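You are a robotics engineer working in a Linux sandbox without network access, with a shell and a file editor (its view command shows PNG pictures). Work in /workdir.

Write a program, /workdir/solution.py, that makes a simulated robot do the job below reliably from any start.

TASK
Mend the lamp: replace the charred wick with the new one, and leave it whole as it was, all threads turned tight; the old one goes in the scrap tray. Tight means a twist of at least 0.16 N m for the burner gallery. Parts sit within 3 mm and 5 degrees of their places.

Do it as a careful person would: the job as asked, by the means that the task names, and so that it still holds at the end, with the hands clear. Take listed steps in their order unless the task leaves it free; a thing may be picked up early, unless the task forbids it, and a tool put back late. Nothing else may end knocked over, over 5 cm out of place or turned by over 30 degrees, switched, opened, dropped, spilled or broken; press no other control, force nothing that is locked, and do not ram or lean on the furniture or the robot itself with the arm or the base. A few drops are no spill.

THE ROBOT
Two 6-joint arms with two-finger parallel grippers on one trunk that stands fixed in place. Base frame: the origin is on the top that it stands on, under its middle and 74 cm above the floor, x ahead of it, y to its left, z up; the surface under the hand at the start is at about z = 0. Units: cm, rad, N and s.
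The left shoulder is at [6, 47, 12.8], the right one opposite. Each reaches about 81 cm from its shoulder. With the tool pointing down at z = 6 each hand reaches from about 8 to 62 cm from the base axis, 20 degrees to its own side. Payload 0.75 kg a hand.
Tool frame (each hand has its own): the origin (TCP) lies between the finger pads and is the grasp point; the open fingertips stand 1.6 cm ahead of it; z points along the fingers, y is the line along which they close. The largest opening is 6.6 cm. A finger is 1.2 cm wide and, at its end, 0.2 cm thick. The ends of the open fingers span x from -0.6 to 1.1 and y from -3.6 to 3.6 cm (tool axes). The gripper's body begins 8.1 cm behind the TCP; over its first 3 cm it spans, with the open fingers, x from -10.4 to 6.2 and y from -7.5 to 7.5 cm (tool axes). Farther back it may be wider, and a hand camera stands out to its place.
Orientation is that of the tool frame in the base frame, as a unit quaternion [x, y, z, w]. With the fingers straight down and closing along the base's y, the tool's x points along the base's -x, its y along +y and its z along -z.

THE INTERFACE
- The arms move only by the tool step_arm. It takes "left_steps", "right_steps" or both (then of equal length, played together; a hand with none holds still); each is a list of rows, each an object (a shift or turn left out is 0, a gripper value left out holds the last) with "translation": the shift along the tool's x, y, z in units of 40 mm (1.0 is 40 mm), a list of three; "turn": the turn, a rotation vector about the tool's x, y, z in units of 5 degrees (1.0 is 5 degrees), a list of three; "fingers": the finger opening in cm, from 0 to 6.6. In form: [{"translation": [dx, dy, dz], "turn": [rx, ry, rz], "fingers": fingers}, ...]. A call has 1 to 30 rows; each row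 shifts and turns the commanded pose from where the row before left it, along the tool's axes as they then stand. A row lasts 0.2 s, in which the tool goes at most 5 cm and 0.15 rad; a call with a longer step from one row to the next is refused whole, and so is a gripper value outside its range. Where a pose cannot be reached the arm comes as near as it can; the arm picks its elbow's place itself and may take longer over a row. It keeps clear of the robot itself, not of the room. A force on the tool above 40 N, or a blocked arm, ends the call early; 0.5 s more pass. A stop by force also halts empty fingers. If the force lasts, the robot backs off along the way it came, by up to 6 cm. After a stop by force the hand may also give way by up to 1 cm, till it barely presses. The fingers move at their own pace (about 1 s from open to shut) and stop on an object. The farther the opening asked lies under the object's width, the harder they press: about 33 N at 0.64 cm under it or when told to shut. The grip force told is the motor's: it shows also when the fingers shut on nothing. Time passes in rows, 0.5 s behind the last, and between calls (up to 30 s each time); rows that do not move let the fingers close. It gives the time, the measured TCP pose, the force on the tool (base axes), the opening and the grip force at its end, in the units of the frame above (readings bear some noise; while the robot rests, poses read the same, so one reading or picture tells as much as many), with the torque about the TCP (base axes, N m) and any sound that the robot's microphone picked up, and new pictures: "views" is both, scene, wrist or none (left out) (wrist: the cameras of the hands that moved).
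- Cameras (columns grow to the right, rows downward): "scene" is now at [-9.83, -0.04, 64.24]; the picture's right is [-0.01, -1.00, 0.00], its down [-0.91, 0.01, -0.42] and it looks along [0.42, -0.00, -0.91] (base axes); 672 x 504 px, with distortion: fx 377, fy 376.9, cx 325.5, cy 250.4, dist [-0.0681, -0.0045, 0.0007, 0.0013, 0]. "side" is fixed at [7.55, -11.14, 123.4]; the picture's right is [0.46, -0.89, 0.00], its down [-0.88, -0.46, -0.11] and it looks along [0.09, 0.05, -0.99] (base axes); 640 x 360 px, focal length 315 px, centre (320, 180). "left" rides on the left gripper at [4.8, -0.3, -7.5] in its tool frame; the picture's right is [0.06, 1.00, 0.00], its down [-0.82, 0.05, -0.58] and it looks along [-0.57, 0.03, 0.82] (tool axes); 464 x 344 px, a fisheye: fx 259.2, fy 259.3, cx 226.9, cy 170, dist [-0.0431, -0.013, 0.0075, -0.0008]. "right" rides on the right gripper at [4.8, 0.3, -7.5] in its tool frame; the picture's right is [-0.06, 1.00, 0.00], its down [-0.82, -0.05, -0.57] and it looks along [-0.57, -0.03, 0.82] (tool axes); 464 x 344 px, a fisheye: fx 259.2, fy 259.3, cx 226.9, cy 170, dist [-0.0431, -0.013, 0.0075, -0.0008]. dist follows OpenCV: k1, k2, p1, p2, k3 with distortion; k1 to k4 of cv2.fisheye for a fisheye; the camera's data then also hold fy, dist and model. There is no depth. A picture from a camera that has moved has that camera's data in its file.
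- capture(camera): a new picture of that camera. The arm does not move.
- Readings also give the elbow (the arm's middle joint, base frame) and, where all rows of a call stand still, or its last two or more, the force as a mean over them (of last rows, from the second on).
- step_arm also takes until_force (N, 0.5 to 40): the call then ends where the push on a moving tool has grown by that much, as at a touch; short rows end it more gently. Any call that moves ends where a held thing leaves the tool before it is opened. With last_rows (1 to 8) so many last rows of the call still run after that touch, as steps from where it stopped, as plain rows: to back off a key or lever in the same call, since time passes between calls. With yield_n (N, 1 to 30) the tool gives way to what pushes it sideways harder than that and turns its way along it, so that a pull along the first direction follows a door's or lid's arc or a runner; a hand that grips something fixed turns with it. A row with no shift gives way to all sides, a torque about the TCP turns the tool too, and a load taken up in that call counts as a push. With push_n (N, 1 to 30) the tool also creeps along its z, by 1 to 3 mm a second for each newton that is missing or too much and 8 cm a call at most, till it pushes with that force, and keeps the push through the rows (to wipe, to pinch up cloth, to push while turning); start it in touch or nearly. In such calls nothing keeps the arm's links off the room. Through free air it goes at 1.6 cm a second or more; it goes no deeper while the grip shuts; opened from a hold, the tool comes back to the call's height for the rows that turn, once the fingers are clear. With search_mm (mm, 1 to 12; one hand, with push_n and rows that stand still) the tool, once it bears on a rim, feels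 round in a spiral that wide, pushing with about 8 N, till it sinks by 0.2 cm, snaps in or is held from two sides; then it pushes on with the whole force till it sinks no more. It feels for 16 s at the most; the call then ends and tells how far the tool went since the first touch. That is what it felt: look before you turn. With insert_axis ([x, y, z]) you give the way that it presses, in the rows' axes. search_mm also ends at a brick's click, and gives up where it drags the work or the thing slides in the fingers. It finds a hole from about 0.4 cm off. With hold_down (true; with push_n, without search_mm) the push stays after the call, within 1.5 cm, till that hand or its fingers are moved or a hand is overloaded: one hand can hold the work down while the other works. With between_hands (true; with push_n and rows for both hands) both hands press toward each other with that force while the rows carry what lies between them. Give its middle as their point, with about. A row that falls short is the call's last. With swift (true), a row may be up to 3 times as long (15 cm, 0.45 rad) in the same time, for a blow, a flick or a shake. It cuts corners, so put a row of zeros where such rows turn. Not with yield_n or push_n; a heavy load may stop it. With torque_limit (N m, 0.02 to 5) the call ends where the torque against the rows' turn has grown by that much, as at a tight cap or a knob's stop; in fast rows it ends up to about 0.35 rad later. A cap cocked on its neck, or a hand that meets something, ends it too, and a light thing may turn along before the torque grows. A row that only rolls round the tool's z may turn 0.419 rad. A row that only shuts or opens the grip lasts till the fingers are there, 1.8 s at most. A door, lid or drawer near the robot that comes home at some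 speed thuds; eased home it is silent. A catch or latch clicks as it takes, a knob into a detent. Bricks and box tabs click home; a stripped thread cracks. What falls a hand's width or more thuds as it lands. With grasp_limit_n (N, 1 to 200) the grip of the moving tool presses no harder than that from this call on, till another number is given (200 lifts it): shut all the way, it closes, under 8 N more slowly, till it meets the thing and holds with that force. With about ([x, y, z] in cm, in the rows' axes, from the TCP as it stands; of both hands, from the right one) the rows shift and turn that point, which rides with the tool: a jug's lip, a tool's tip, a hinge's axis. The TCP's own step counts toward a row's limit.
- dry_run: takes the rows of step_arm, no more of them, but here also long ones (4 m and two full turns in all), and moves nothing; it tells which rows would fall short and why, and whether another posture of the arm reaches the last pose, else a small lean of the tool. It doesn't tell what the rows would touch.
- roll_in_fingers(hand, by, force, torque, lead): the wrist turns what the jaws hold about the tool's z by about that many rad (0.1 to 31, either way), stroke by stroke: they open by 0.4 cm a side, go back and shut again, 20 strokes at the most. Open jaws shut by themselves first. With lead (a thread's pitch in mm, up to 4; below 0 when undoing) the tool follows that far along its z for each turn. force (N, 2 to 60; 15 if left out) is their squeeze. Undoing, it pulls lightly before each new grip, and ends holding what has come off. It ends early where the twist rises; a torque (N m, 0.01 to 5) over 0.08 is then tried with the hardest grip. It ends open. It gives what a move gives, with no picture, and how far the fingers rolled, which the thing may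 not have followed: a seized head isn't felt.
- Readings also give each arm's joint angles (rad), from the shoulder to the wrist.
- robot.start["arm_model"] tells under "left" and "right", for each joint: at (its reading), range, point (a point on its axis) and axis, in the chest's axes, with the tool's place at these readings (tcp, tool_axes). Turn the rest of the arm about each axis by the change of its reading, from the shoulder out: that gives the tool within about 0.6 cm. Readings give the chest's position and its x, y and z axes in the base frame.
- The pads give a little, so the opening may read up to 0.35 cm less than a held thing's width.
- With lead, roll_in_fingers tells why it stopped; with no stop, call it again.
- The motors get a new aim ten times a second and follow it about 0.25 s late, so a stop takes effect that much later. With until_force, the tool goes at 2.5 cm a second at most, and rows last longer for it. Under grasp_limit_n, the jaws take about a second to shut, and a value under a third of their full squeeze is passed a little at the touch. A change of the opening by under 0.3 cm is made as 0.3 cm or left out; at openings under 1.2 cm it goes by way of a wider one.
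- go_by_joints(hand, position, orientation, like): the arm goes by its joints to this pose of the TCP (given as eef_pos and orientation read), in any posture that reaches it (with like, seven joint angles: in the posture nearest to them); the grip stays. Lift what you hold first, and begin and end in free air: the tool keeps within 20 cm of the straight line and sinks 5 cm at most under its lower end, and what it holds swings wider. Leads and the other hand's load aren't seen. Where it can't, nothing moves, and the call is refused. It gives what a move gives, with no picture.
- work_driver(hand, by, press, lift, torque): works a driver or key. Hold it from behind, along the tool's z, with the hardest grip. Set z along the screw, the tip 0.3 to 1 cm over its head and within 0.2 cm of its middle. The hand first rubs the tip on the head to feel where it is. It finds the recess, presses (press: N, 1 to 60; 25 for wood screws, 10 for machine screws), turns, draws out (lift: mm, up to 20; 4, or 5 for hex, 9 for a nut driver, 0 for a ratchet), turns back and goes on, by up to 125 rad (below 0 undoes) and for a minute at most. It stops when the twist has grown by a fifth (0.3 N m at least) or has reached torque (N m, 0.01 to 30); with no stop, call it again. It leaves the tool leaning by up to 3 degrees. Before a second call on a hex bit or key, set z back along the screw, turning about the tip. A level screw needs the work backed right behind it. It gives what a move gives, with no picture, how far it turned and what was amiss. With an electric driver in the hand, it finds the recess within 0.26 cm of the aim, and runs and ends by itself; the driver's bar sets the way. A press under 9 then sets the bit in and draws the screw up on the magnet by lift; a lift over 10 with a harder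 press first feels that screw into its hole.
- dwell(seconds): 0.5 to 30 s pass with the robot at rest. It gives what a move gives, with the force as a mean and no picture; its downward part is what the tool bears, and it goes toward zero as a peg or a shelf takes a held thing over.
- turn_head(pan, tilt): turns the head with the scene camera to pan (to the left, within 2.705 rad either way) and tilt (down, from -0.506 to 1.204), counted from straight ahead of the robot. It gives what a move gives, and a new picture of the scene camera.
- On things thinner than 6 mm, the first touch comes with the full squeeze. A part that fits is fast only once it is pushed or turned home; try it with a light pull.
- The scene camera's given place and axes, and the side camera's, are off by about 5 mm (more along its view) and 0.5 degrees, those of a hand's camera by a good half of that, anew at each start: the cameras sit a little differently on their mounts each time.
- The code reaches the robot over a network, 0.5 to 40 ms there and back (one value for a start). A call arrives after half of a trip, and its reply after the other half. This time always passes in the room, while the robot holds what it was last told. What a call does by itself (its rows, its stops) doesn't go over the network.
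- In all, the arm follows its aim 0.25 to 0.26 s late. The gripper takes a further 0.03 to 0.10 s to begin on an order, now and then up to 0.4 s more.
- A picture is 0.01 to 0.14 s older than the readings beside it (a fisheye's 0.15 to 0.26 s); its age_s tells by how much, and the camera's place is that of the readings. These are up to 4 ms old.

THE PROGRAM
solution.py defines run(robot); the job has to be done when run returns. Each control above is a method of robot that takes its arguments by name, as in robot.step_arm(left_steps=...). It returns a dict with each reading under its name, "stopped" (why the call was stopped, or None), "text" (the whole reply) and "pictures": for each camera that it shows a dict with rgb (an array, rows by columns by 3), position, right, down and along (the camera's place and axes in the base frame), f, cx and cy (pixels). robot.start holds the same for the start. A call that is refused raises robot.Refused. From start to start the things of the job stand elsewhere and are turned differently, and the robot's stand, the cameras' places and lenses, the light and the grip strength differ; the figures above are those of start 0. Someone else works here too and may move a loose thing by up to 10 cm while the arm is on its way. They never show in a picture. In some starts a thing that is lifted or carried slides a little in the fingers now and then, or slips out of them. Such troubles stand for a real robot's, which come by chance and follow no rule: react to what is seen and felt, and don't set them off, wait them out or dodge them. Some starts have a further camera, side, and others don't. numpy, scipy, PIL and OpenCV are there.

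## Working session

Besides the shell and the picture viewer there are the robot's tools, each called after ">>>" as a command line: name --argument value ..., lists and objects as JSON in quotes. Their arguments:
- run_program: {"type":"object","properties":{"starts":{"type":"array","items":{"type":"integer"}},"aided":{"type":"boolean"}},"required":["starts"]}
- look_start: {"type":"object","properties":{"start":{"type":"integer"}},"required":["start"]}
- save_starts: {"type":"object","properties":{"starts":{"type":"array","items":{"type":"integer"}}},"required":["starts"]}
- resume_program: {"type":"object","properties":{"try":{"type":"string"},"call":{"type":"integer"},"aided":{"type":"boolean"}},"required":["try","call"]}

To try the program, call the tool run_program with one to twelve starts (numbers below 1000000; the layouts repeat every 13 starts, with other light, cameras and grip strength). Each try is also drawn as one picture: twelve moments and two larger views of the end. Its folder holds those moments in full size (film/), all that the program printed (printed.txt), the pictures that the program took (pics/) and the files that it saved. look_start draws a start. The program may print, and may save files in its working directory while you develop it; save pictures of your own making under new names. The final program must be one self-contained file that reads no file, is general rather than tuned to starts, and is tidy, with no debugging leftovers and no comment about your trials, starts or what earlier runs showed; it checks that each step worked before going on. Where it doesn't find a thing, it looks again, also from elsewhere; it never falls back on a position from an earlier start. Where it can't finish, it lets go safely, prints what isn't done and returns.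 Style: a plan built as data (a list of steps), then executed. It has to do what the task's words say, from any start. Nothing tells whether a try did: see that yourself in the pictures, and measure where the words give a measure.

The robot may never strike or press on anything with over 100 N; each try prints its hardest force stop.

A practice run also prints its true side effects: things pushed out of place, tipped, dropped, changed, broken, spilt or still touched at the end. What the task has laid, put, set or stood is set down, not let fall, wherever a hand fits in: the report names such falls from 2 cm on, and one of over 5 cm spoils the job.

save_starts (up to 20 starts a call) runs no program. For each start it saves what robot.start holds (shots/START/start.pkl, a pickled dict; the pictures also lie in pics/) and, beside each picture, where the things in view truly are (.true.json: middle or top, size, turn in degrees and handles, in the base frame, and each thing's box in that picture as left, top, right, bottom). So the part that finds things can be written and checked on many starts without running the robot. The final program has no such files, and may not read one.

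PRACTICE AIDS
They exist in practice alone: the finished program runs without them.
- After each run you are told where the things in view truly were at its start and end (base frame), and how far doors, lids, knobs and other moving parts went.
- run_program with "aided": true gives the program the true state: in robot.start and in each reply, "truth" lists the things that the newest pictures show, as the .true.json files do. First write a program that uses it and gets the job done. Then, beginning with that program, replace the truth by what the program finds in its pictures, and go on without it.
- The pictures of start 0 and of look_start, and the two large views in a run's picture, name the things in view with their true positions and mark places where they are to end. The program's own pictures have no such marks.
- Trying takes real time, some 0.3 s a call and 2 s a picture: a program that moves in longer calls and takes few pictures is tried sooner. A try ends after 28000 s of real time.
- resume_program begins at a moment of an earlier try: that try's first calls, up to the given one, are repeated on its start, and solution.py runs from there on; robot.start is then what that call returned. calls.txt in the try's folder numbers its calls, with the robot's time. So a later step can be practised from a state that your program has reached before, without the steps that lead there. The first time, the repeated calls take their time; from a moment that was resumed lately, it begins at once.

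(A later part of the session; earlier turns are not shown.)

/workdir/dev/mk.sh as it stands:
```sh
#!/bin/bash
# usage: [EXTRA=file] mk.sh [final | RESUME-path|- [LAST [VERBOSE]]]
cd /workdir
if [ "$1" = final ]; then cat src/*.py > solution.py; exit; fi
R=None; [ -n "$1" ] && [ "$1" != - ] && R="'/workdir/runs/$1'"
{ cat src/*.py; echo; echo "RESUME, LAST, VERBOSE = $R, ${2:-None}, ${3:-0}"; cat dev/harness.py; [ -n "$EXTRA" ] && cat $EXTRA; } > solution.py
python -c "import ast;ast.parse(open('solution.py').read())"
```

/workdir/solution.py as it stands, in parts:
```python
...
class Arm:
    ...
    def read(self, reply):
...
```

```bash
cd /workdir && sed -n 80,200p dev/harness.py; cat dev/show.py; cd dev; timeout 500 python mock.py q 68 63
```

```text
_wrap(Arm, 'feel_down', lambda s, r, goal, frame, *a: _say(f"     [{s.robot.n}] {s.side} feel {a} past {r:.2f} off {(s.pose()[0]-goal+r*UP)*10} mm F {s.force} w {s.opening}"))
_wrap(Arm, 'press', lambda s, r, place, frame, force: _say(f"     [{s.robot.n}] {s.side} press {force[2]:.1f} at {s.pose()[0]} off {(s.pose()[0]-place)*10} mm turn {np.degrees(turn_of(s.pose()[1] @ frame.T))} F {s.force} w {s.opening}"))
_wrap(Arm, 'calibrate', lambda s, r, *a: _say(f"     calib {np.degrees(s.errors)} {r}"))
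_wrap(Arm, 'find_mount', lambda s, r, *a: _say(f"     mount {s.mount[0]}"))
_wrap(Job, 'way_to', lambda s, r, part, pose, *a: a or _say(f"     way {part.name} at {pose.foot} axis {pose.axis} grade {r[0]} z {None if r[1] is None else r[1][:, 2]}"))
def _logged(name):
    f = globals()[name]
    def g(pictures, shape, *a):
        _D['quiet'] += 1; score, pose = f(pictures, shape, *a); _D['quiet'] -= 1
        n = _name(shape); t = next((p['truth'][_TN.get(n, n)] for p in _D['pics'][:-4:-1] if _TN.get(n, n) in p['truth']), None); c = pose.at(shape.height / 2)
        _say(f"     {name} #{len(_D['pics'])-1} {n}: score {score:.2f} at {c} axis {pose.axis} tilt {pose.tilt():.0f}" + (f" | err {c-t['centre']} true tilt {t['tilt']}" if t else ''))
        for p in _D['pics'][-3:]: p['fits'].append((n, False, pose, p['pic'].place, p['pic'].frame))
        return score, pose
    globals()[name] = g
_logged('sight_in_all'); _logged('sight_glass')
_wrap(Arm, 'swing', lambda s, r, order: _say(f"     [{s.robot.n}] {s.side} swing to {np.degrees(order).round()} err {np.degrees(s.q-order)}"))
_wrap(Job, 'free_spot', lambda s, r: _say(f"     spot {r}"))
_wrap(Job, 'travel', lambda s, r, arm, place, frame: _say(f"     [{s.robot.n}] {arm.side} travel {place} z {frame[:, 2]} q {np.degrees(arm.q).round()} err {arm.pose()[0]-place}"))
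_follow = Arm.follow
def _follow_logged(self, path, learn=True):
    q0, fr = self.q, self.friction.copy(); _follow(self, path, learn)
    _D['moves'].append(dict(side=self.side, step=_D['step'], q0=q0, aim=path[-1], n=len(path), q=self.q, order=self.order, fr=fr, F=self.force, T=self.torque, learn=learn, call=self.robot.n, held=bool(_D['job'].held), t=_D['r']['t'], w=self.opening))
Arm.follow = _follow_logged
class _P(pickle.Pickler):
    def persistent_id(self, o): return o.name if isinstance(o, Part) else 'robot' if isinstance(o, _Robot) else None
def run(robot):
    first = 0
    if RESUME:
        n, first, blob = pickle.load(open(RESUME, 'rb')); robot = _Robot(robot, n)
        u = pickle.Unpickler(io.BytesIO(blob)); u.persistent_load = lambda k: robot if k == 'robot' else _PARTS[k]; job = u.load()
        job.__dict__.setdefault('cameras', ['scene']); job.__dict__.setdefault('pans', (-0.7, 0.4, -0.2)); job.__dict__.setdefault('grade', 0); job.__dict__.setdefault('gripped', job.right.opening)
    else:
        robot = _Robot(robot, 0); _D['truth'] = {t['name']: t for t in robot.start.get('truth') or []}; job = Job(robot)
    _D['job'] = job; end = 'ALL DONE'
    try:
        if 'extra' in globals(): return extra(job)
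        for index, step in list(enumerate(PLAN))[first:LAST]:
            _D['step'], _D['index'] = step[0], index; b = io.BytesIO(); _P(b).dump(job); pickle.dump((robot.n, index, b.getvalue()), open(f'state_{index}.pkl', 'wb'))
            _say(f"== {index} at call {robot.n} t={_D.get('r', {}).get('t')} cpu={_time.process_time():.0f}")
            if not carry_out(job, *step):
                end = f'NOT DONE from {index}'; _D['index'] = 'G'
                for last_step in GIVING_UP: carry_out(job, *last_step)
                break
    except _Dropped:
        end = 'DROPPED'
        try: _after_drop(job)
        except Exception: end += traceback.format_exc()
    except Exception:
        end = traceback.format_exc(); _say(end)
    finally:
        builtins.print(' | '.join(_D['short'])); builtins.print(end, robot.n, 'calls', _D.get('r', {}).get('t'), 's, cpu', round(_time.process_time()))
        open('detail.txt', 'w').write('\n'.join(_D['text']) + '\n')
        for p in _D['pics']: p['pic'].hidden = np.packbits(p['pic'].hidden)
        pickle.dump((_D['pics'], _D['moves']), open('log.pkl', 'wb'))
from lib import *
P=load_src(); run=sys.argv[1]; pics,_=log(P,run); ims=[]
ids=[int(a) for a in sys.argv[2:]]; S=1.5 if len(ids)<=4 else 1.0
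for i in ids:
    p=pics[i]; pic=p['pic']; last={}
    for n,whole,s,place,frame in p['fits']: last[n]=(shape_of(P,n,whole),s); pic=pic.seen_from(place,frame)
    items=[(sh,s,[o for m,o in last.items() if m!=n]) for n,(sh,s) in last.items()]
    ims.append(draw(P,pic,items,S,None,f"{i} {p['step'][:26]}"))
montage(ims,2 if len(ids)<=4 else 3)
START 68 lamp [19.56 -0.82] [ 0.5 -0.1] wick [ 0.4 -0.3] tray [ 1.1 -0.2] holder [-0.  -0.1] leaflet [array([ 30.75, -39.8 ,   0.  ]), np.float64(-86.2)]
   ok 987 s
START 63 lamp [ 17.33 -12.53] [0.9 0.7] wick [1.  0.8] tray [1.4 0.7] holder [ 3.78 19.43] leaflet [array([ 35.4 , -36.35,   0.  ]), np.float64(-96.0)]
   ok 974 s
```

```bash
cd /workdir && dev/mk.sh - None 0 && wc -l solution.py && ls runs | tail -3
```

```text
2001 solution.py
055_start111
056_start105
057_start105
```

>>> run_program --starts '[107,105]' --aided true

```text
start 107: the program ran to its end; ended at 1951 s after 1065 calls; force stops 0; side effects: none; picture: runs/058_start107/film.png
truly, at the start (base frame, cm): lamp base middle [19.1, -0.7, 7.0], turned -73.0 degrees; new wick middle [1.4, -8.6, 1.8], turned -101.0 degrees; lamp chimney middle [19.1, -0.7, 17.9], turned -73.0 degrees; lamp shade middle [19.1, -0.7, 17.3], turned -73.0 degrees; burner gallery middle [19.1, -0.7, 11.2], turned -73.0 degrees; flame spreader middle [19.1, -0.7, 13.9], turned -73.0 degrees; scrap top [12.9, -20.6, 0.4], turned -107.0 degrees; leaflet middle [39.9, -39.5, 13.3], turned -87.0 degrees; scrap tray middle [12.9, -20.6, 1.1], turned -107.0 degrees; wooden holder middle [13.3, 26.4, 0.8], turned -114.0 degrees
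truly, at the end (base frame, cm): lamp base middle [19.3, -1.3, 7.0], turned -75.0 degrees; new wick middle [19.3, -1.4, 12.2], turned -119.0 degrees; lamp chimney middle [19.3, -1.3, 17.9], turned -73.0 degrees; lamp shade middle [19.3, -1.2, 17.3], turned -73.0 degrees; burner gallery middle [19.3, -1.3, 11.2], turned -122.0 degrees; flame spreader middle [19.3, -1.3, 13.9], turned -41.0 degrees; charred wick middle [13.2, -20.1, 2.2], turned -72.0 degrees; scrap top [12.9, -20.6, 0.4], turned -107.0 degrees; leaflet middle [39.9, -39.5, 13.3], turned -87.0 degrees; wooden holder middle [13.3, 26.4, 0.8], turned -114.0 degrees
[10] 0.5mm/0.4deg | [11] 0.3mm/0.5deg | [12] the twist is 0.32 N m; 0.5mm/0.3deg | [13] the flame spreader is no longer before the fingers | [13] the jaws read 0.0 cm on the flame spreader | [13] 1.0mm/0.7deg | [15] 0.7mm/0.2deg | [16] 1.0mm/0.3deg
ALL DONE 1065 calls 1950.8 s, cpu 124

start 105: the program ran to its end; ended at 1465 s after 869 calls; force stops 0; side effects: none; picture: runs/058_start105/film.png
truly, at the start (base frame, cm): lamp base middle [17.1, -6.9, 7.0], turned -99.0 degrees; new wick middle [-2.1, -18.0, 1.8], turned -76.0 degrees; lamp chimney middle [17.1, -6.9, 17.9], turned -99.0 degrees; lamp shade middle [17.1, -6.9, 17.3], turned -99.0 degrees; flame spreader middle [17.1, -6.9, 13.9], turned -99.0 degrees; scrap top [21.6, -27.3, 0.4], turned -114.0 degrees; leaflet middle [45.0, -33.7, 13.3], turned -78.0 degrees; scrap tray middle [21.6, -27.3, 1.1], turned -114.0 degrees
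truly, at the end (base frame, cm): lamp base middle [17.1, -6.8, 7.0], turned -99.0 degrees; new wick middle [17.1, -6.8, 12.2], turned -107.0 degrees; lamp chimney middle [17.0, -6.8, 17.9], turned -98.0 degrees; lamp shade middle [17.0, -6.8, 17.3], turned -98.0 degrees; burner gallery middle [17.1, -6.8, 11.2], turned -139.0 degrees; flame spreader middle [17.1, -6.8, 13.9], turned -98.0 degrees; charred wick middle [21.7, -26.9, 2.2], turned -123.0 degrees; scrap top [21.6, -27.3, 0.4], turned -114.0 degrees; leaflet middle [45.0, -33.7, 13.3], turned -78.0 degrees; scrap tray middle [21.6, -27.3, 1.1], turned -114.0 degrees
[10] 0.7mm/0.4deg | [11] 0.6mm/0.5deg | [12] the twist is 0.31 N m; 0.5mm/0.4deg | [13] 0.5mm/0.6deg | [15] 0.6mm/0.2deg | [16] 0.4mm/0.3deg
ALL DONE 869 calls 1465.3 s, cpu 60
```

```bash
cd /workdir && for r in 058_start107 058_start105; do echo == $r; grep -n -E "sight1.0 .*(shade|chimney|spreader|gallery|wick)" runs/$r/detail.txt | sed -E 's/ +/ /g' | awk '{print}' | sed -E 's/at \[[^]]*\] moved/mv/; s/tilt \[[^]]*\]//' | cut -c1-130 | tail -32; done
```

```text
== 058_start107
60: sight1.0 #11 shade: mv [-0.02 -0.03 0.03]  n=199 share=0.76 | err [-0.18 0.26 -0.03] true tilt 0
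80: sight1.0 #16 chimney: mv [ 0. 0.02 -0.09]  n=174 share=0.99 | err [-0.22 0.25 -0.04] true tilt 0
189: sight1.0 #42 new wick: mv [-0.01 0.03 -0.05]  n=146 share=0.98 | err [-0.14 0.08 -0.06] true tilt 0
198: sight1.0 #45 new wick: mv [0.01 0.03 0.04]  n=114 share=0.94 | err [-0.23 0.26 0.02] true tilt 0
205: sight1.0 #47 burner gallery: mv [ 0.05 -0. -0.01]  n=231 share=0.89 | err [-0.08 0.44 -0.02] true tilt 0
215: sight1.0 #50 burner gallery: mv [ 0. -0.03 0.02]  n=140 share=0.98 | err [-0.26 0.2 -0.01] true tilt 0
236: sight1.0 #55 burner gallery: mv [ 0.03 0. -0.04]  n=106 share=0.91 | err [-0.21 0.29 -0.03] true tilt 0
244: sight1.0 #57 flame spreader: mv [0.79 0.31 0.5 ]  n=53 share=0.41 | err [ 2.83 -5.65 0.38] true tilt 90
302: sight1.0 #84 flame spreader: mv [-0.01 -0.02 -0.02]  n=116 share=0.86 | err [-0. 0.09 -0.14] true tilt 0
323: sight1.0 #88 flame spreader: mv [-0.01 0.03 -0.1 ]  n=96 share=0.89 | err [-0.18 0.28 -0.14] true tilt 0
334: sight1.0 #90 chimney: mv [-0.02 0.02 -0.01]  n=219 share=0.94 | err [ 0.11 0.06 -0.05] true tilt 0
345: sight1.0 #94 chimney: mv [-0.01 -0.02 -0.06]  n=178 share=0.98 | err [-0.21 0.28 -0. ] true tilt 0
352: sight1.0 #96 shade: mv [ 0. 0.05 -0. ]  n=287 share=0.99 | err [-0.22 0.51 0.01] true tilt 0
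== 058_start105
60: sight1.0 #11 shade: mv [-0.02 -0.03 0.04]  n=203 share=0.80 | err [-0.56 -0.16 -0.1 ] true tilt 0
82: sight1.0 #16 chimney: mv [-0.08 -0.1 0.04]  n=168 share=0.98 | err [-0.61 -0.17 -0.09] true tilt 0
193: sight1.0 #42 new wick: mv [ 0.03 -0.03 0.03]  n=131 share=0.96 | err [-0.58 0.04 -0.07] true tilt 0
202: sight1.0 #45 new wick: mv [-0.01 0.02 0.07]  n=109 share=0.97 | err [-0.54 -0.12 -0.03] true tilt 0
209: sight1.0 #47 burner gallery: mv [0.01 0.01 0. ]  n=225 share=0.87 | err [-0.45 -0.27 -0.26] true tilt 0
219: sight1.0 #50 burner gallery: mv [-0.05 -0.03 0.02]  n=128 share=0.95 | err [-0.5 -0.19 -0.12] true tilt 0
240: sight1.0 #55 burner gallery: mv [-0.04 -0.01 0.04]  n=104 share=0.85 | err [-0.6 -0.16 -0.07] true tilt 0
247: sight1.0 #57 flame spreader: mv [ 0.02 -0.05 -0.1 ]  n=115 share=0.88 | err [-0.57 -0.41 -0.04] true tilt 0
262: sight1.0 #60 flame spreader: mv [ 0. 0.01 -0.05]  n=97 share=0.89 | err [-0.51 -0.11 -0.19] true tilt 0
273: sight1.0 #62 chimney: mv [-0.02 -0.02 0.05]  n=209 share=0.91 | err [-0.38 -0.26 -0.29] true tilt 0
282: sight1.0 #65 chimney: mv [-0.02 0.05 -0.03]  n=176 share=0.98 | err [-0.58 -0.13 -0.06] true tilt 0
289: sight1.0 #67 shade: mv [ 0.04 -0.02 0.02]  n=274 share=0.98 | err [-0.31 -0.39 -0.22] true tilt 0
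```

```bash
cd /workdir && awk '/^== 13/,/^== 14/' runs/058_start107/detail.txt | sed -E 's/ +/ /g' | cut -c1-200 | grep -v press | head -70
```

```text
== 13 at call 684 t=1171.3 cpu=45
 way flame spreader at [ 24.26 -35.31 -0.03] axis [0. 0. 1.] grade 0 z [ 0.22 0.14 -0.97]
 [687] right travel [ 23.09 -36.06 9.34] z [ 0.22 0.14 -0.97] q [ 33. -37. 149. -2. 52. 1.] err [ 0.04 -0.09 0.69]
 sight2.0 #56 flame spreader: at [ 24.24 -35.37 1.68] moved [-0.02 -0.06 0.06] tilt [-0.26 0.7 ] n=95 share=0.87 | err [ 0.24 0.33 -0.02] true tilt 0
 [689] t=1188.9 step_arm stopped=None heard=thud
 sight1.0 #57 flame spreader: at [ 25.03 -35.05 2.18] moved [0.79 0.31 0.5 ] tilt [-0.42 -0.26] n=53 share=0.41 | err [ 2.83 -5.65 0.38] true tilt 90
>> the flame spreader is no longer before the fingers
 sight12.0 #58 lamp: at [19.13 -1.26 7.46] moved [ 0.06 -0.34 0.46] tilt [0.1 0.07] n=220 share=0.92 | err [-0.17 -0.06 0.46] true tilt 0
 pattern tray 0.51 [ 12.9 -20.7 0. ] 256 | err [-0. -0.1] yaw -107.0
 sight12.0 #58 holder: at [13.1 26.43 0.85] moved [0.19 0.21 0.05] tilt [-0.01 -0.01] n=25 share=0.69
 way flame spreader at [ 24.24 -35.36 0.03] axis [0. 0. 1.] grade 0 z [ 0.22 0.14 -0.97]
 [695] right travel [ 23.06 -36.11 9.4 ] z [ 0.22 0.14 -0.97] q [ 33. -35. 149. -2. 52. 2.] err [ 0.06 0.02 -0.08]
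 sight2.0 #59 flame spreader: at [ 26.28 -36.45 1.42] moved [ 2.04 -1.09 -0.26] tilt [ 0.48 -0.35] n=51 share=0.53 | err [ 4.08 -7.05 -0.38] true tilt 90
 sight12.0 #59 flame spreader: at [ 21.8 -30.56 1.77] moved [-2.44 4.8 0.09] tilt [ 0.28 -0.71] n=61 share=0.70 | err [-0.4 -1.16 -0.03] true tilt 90
 [701] left swing to [ 46. -16. 133. -6. 14. -1.] err [ 0.22 0.87 1.42 -0.09 -0.6 -0.04]
 [703] left travel [30. 47.01 36. ] z [ 0.34 0. -0.94] q [ 2. -31. 95. -5. 94. -2.] err [-0.22 -0.1 0.17]
 [704] right travel [ 20.68 -37.62 11.3 ] z [ 0.15 0.09 -0.98] q [ 33. -41. 147. -2. 64. 1.] err [ 0.05 -0.02 0.18]
 [707] right travel [ 21.13 -32.51 11.3 ] z [ 0.13 -0.12 -0.98] q [ 53. -23. 137. -12. 69. 101.] err [-0.02 0.06 -0.2 ]
 [710] right travel [ 25.51 -39.37 11.3 ] z [-0.05 0.17 -0.98] q [ 12. -24. 137. 8. 69. -98.] err [-0.03 0.03 0.15]
 sight_in_all #62 flame spreader: score 1.04 at [ 23.82 -31.45 1.37] axis [0.86 0. 0.51] tilt 59 | err [ 1.62 -2.05 -0.43] true tilt 90
 [713] right travel [ 15.72 -40.79 22. ] z [ 0.15 0.09 -0.98] q [ 33. -55. 132. -2. 94. 1.] err [0.06 0.1 0.17]
 [716] right travel [ 16.79 -28.54 22. ] z [ 0.13 -0.12 -0.98] q [ 69. -25. 118. -11. 93. 112.] err [-0.11 0.12 -0.48]
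 [720] right travel [ 27.28 -44.99 22. ] z [-0.05 0.17 -0.98] q [ -3. -26. 117. 7. 93. -109.] err [0.07 0.04 0.41]
 sight_in_all #65 flame spreader: score 2.24 at [ 22.18 -29.01 1.74] axis [-0.22 0.98 0.01] tilt 90 | err [-0.02 0.39 -0.06] true tilt 90
 [723] right travel [ 19.36 -32.15 11.3 ] z [ 0.12 0.13 -0.98] q [ 48. -34. 144. -2. 61. 1.] err [-0.18 -0.31 -0.19]
 [726] right travel [ 18.42 -27.1 11.3 ] z [ 0.15 -0.08 -0.98] q [ 66. -18. 133. -12. 68. 98.] err [-0.08 -0.1 -0.33]
 [729] right travel [ 24.47 -32.55 11.3 ] z [-0.09 0.15 -0.98] q [ 30. -19. 133. 9. 67. -96.] err [-0.02 -0.02 -0. ]
 sight_in_all #68 flame spreader: score 2.09 at [ 22.02 -29. 1.75] axis [-0.18 0.98 0.01] tilt 89 | err [-0.18 0.4 -0.05] true tilt 90
 way flame spreader at [ 22.31 -30.62 1.73] axis [-0.18 0.98 0.01] grade 2 z [-0.11 0.64 -0.76]
 [731] right travel [ 22.87 -33.78 7.05] z [-0.11 0.64 -0.76] q [ 1. -15. 150. 44. 63. -126.] err [ 0.02 -0.11 -0.09]
 [740] right jaws (0, 200) -> 0.0 F [-4.61 -0.41 0.21]
>> the jaws read 0.0 cm on the flame spreader
 [744] right jaws (6.6,) -> 6.6 F [ 2.78 -0.7 0.71]
 sight12.0 #70 lamp: at [19.12 -1.27 7.47] moved [ 0.06 -0.35 0.47] tilt [0.1 0.08] n=222 share=0.93 | err [-0.18 -0.07 0.47] true tilt 0
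 pattern tray 0.52 [ 12.9 -20.7 0. ] 256 | err [-0. -0.1] yaw -107.0
 sight12.0 #70 holder: at [13.18 26.61 0.56] moved [ 0.27 0.39 -0.24] tilt [-0.01 -0.01] n=34 share=0.94
 [748] left travel [30. 47.01 36. ] z [ 0.34 0. -0.94] q [ 2. -30. 95. -6. 95. -2.] err [-0.06 0.16 -0.1 ]
 [750] right travel [ 19.22 -32.15 11.3 ] z [ 0.12 0.13 -0.98] q [ 49. -34. 144. -2. 62. 1.] err [-0.25 0.08 -0.07]
 [753] right travel [ 18.25 -27.1 11.3 ] z [ 0.16 -0.08 -0.98] q [ 67. -18. 133. -12. 68. 98.] err [-0.15 -0.08 -0.38]
 [756] right travel [ 24.34 -32.52 11.3 ] z [-0.1 0.15 -0.98] q [ 30. -20. 133. 9. 68. -97.] err [ 0.14 -0.02 0.33]
 sight_in_all #73 flame spreader: score 2.32 at [ 21.55 -27.54 1.78] axis [ 0.73 0.68 -0.02] tilt 91 | err [0.05 0.36 0.08] true tilt 90
 way flame spreader at [ 20.34 -28.66 1.8 ] axis [ 0.73 0.68 -0.02] grade 2 z [-0.14 0.13 -0.98]
 [758] right travel [ 23.59 -27.38 8.33] z [-0.14 0.13 -0.98] q [ 40. -9. 131. 10. 62. -7.] err [-0.04 -0.1 -0.33]
 [765] right jaws (0, 200) -> 3.44 F [-1.6 -2.29 -0.12]
 spot (array([ 22.87, -36.24, 0. ]), 90)
 [768] right travel [ 22.06 -34.87 5.94] z [ 0. -0. -1.] q [ 37. -20. 145. -2. 56. -84.] err [0.04 0.05 0.21]
 [787] right feel (-2.8, 0.8) past 0.14 off [ 0.24 -0.41 0. ] mm F [-0.66 -1.16 15.62] w 3.38
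 [790] right jaws (6.6,) -> 6.57 F [ 0.53 -0.99 -1.13]
 [793] left travel [30. 47.01 36. ] z [ 0.34 0. -0.94] q [ 2. -30. 95. -6. 95. -1.] err [-0.06 -0.02 0.08]
 [794] right travel [ 17.47 -39.72 15.3 ] z [ 0.15 0.09 -0.98] q [ 33. -52. 144. -2. 78. 2.] err [0. 0.11 0.07]
 [797] right travel [ 19.79 -33.43 11.3 ] z [ 0.13 -0.12 -0.98] q [ 54. -26. 139. -12. 70. 102.] err [ 0.08 -0.02 -0.25]
 [801] right travel [ 24.15 -40.31 11.3 ] z [-0.05 0.17 -0.98] q [ 10. -27. 140. 8. 70. -99.] err [-0.2 0. 0. ]
 sight_in_all #79 flame spreader: score 2.31 at [ 22.75 -36.18 1.73] axis [-0.52 0.86 0. ] tilt 90 | err [ 0.15 0.42 -0.07] true tilt 90
 way flame spreader at [ 23.6 -37.59 1.72] axis [-0.52 0.86 0. ] grade 1 z [ 0.33 -0.55 -0.77]
 [806] right travel [ 20.11 -31.73 7.11] z [ 0.33 -0.55 -0.77] q [ 74. -0. 134. -30. 79. 147.] err [-0.06 -0.09 -0.17]
 [812] right jaws (0, 200) -> 3.41 F [-0.61 0.97 3.14]
 spot (array([ -4.43, -18.33, 0. ]), 45)
 [817] right travel [ -5.03 -18.04 6.45] z [ 0.7 -0.32 -0.64] q [125. 28. 99. -25. 100. -22.] err [-0.02 0.01 -0.54]
 [836] right feel (-2.8, np.float64(1.1479617773597817)) past 0.01 off [ 0.79 -1.42 0. ] mm F [ 1.39 -4.03 6.9 ] w 3.38
 [839] right jaws (6.6,) -> 6.57 F [-0.52 0.9 0.51]
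 way flame spreader at [ -4.34 -18.5 0.01] axis [-0. 0.01 1. ] grade 0 z [-0.17 -0.2 -0.97]
 [843] right travel [ -3.45 -17.4 9.37] z [-0.17 -0.2 -0.97] q [ 100. 3. 114. 10. 74. -133.] err [0.03 0.08 0.13]
 sight2.0 #83 flame spreader: at [ -4.48 -18.39 1.59] moved [-0.14 0.09 -0.07] tilt [-0.48 -0.04] n=99 share=0.92 | err [ 0.02 0.11 -0.11] true tilt 0
 sight1.0 #84 flame spreader: at [ -4.5 -18.41 1.56] moved [-0.01 -0.02 -0.02] tilt [0.03 0.06] n=116 share=0.86 | err [-0. 0.09 -0.14] true tilt 0
 [850] right jaws (0, 200) -> 3.41 F [-0.19 1.96 0.08]
 sight0.8 #85 flame spreader: at [ -4.59 -18.18 4.18] moved [-0.06 0.16 -0.01] tilt [-0.13 -0.27] n=89 share=0.98 | err [-0.09 0.12 -0.12] true tilt 0
 [855] left swing to [ 72. -2. 148. -5. -15. -1.] err [-0.38 0.2 -0.03 0.68 0.26 -0.68]
 [856] left travel [16.16 9.73 5.62] z [ 0.23 -0.84 -0.5 ] q [ 76. 4. 150. -5. -34. -2.] err [ 0. -0.06 -0.21]
 fit #86 lamp: at [19.53 -1.72 6.95] moved [ 0.47 -0.8 -0.07] tilt [ 0.01 -0.06] n=353 share=0.78 | err [ 0.23 -0.52 -0.05] true tilt 0
 [865] left feel (-0.6, 0.8) past -0.05 off [ 0.27 -1.76 0. ] mm F [-2.84 5.41 7.45] w 6.6
```

```bash
cd /workdir && dev/mk.sh final && python -c "import ast;ast.parse(open('solution.py').read())" && wc -l solution.py && awk 'length>120' solution.py | wc -l && cp solution.py /tmp/solution_v8.py && rm -rf /tmp/src_v8 && cp -r src /tmp/src_v8 && md5sum solution.py && grep -n -E "open\(|pickle|truth|import " solution.py
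```

```text
1866 solution.py
0
9d3d083d27ce8301eff0e39a5577cf04  solution.py
1:import copy
2:from dataclasses import dataclass
4:import cv2
5:import numpy as np
6:from scipy.sparse import csr_matrix
7:from scipy.sparse.csgraph import dijkstra
8:from scipy.spatial import ConvexHull
9:from scipy.spatial.distance import cdist
10:from scipy.spatial.transform import Rotation
```

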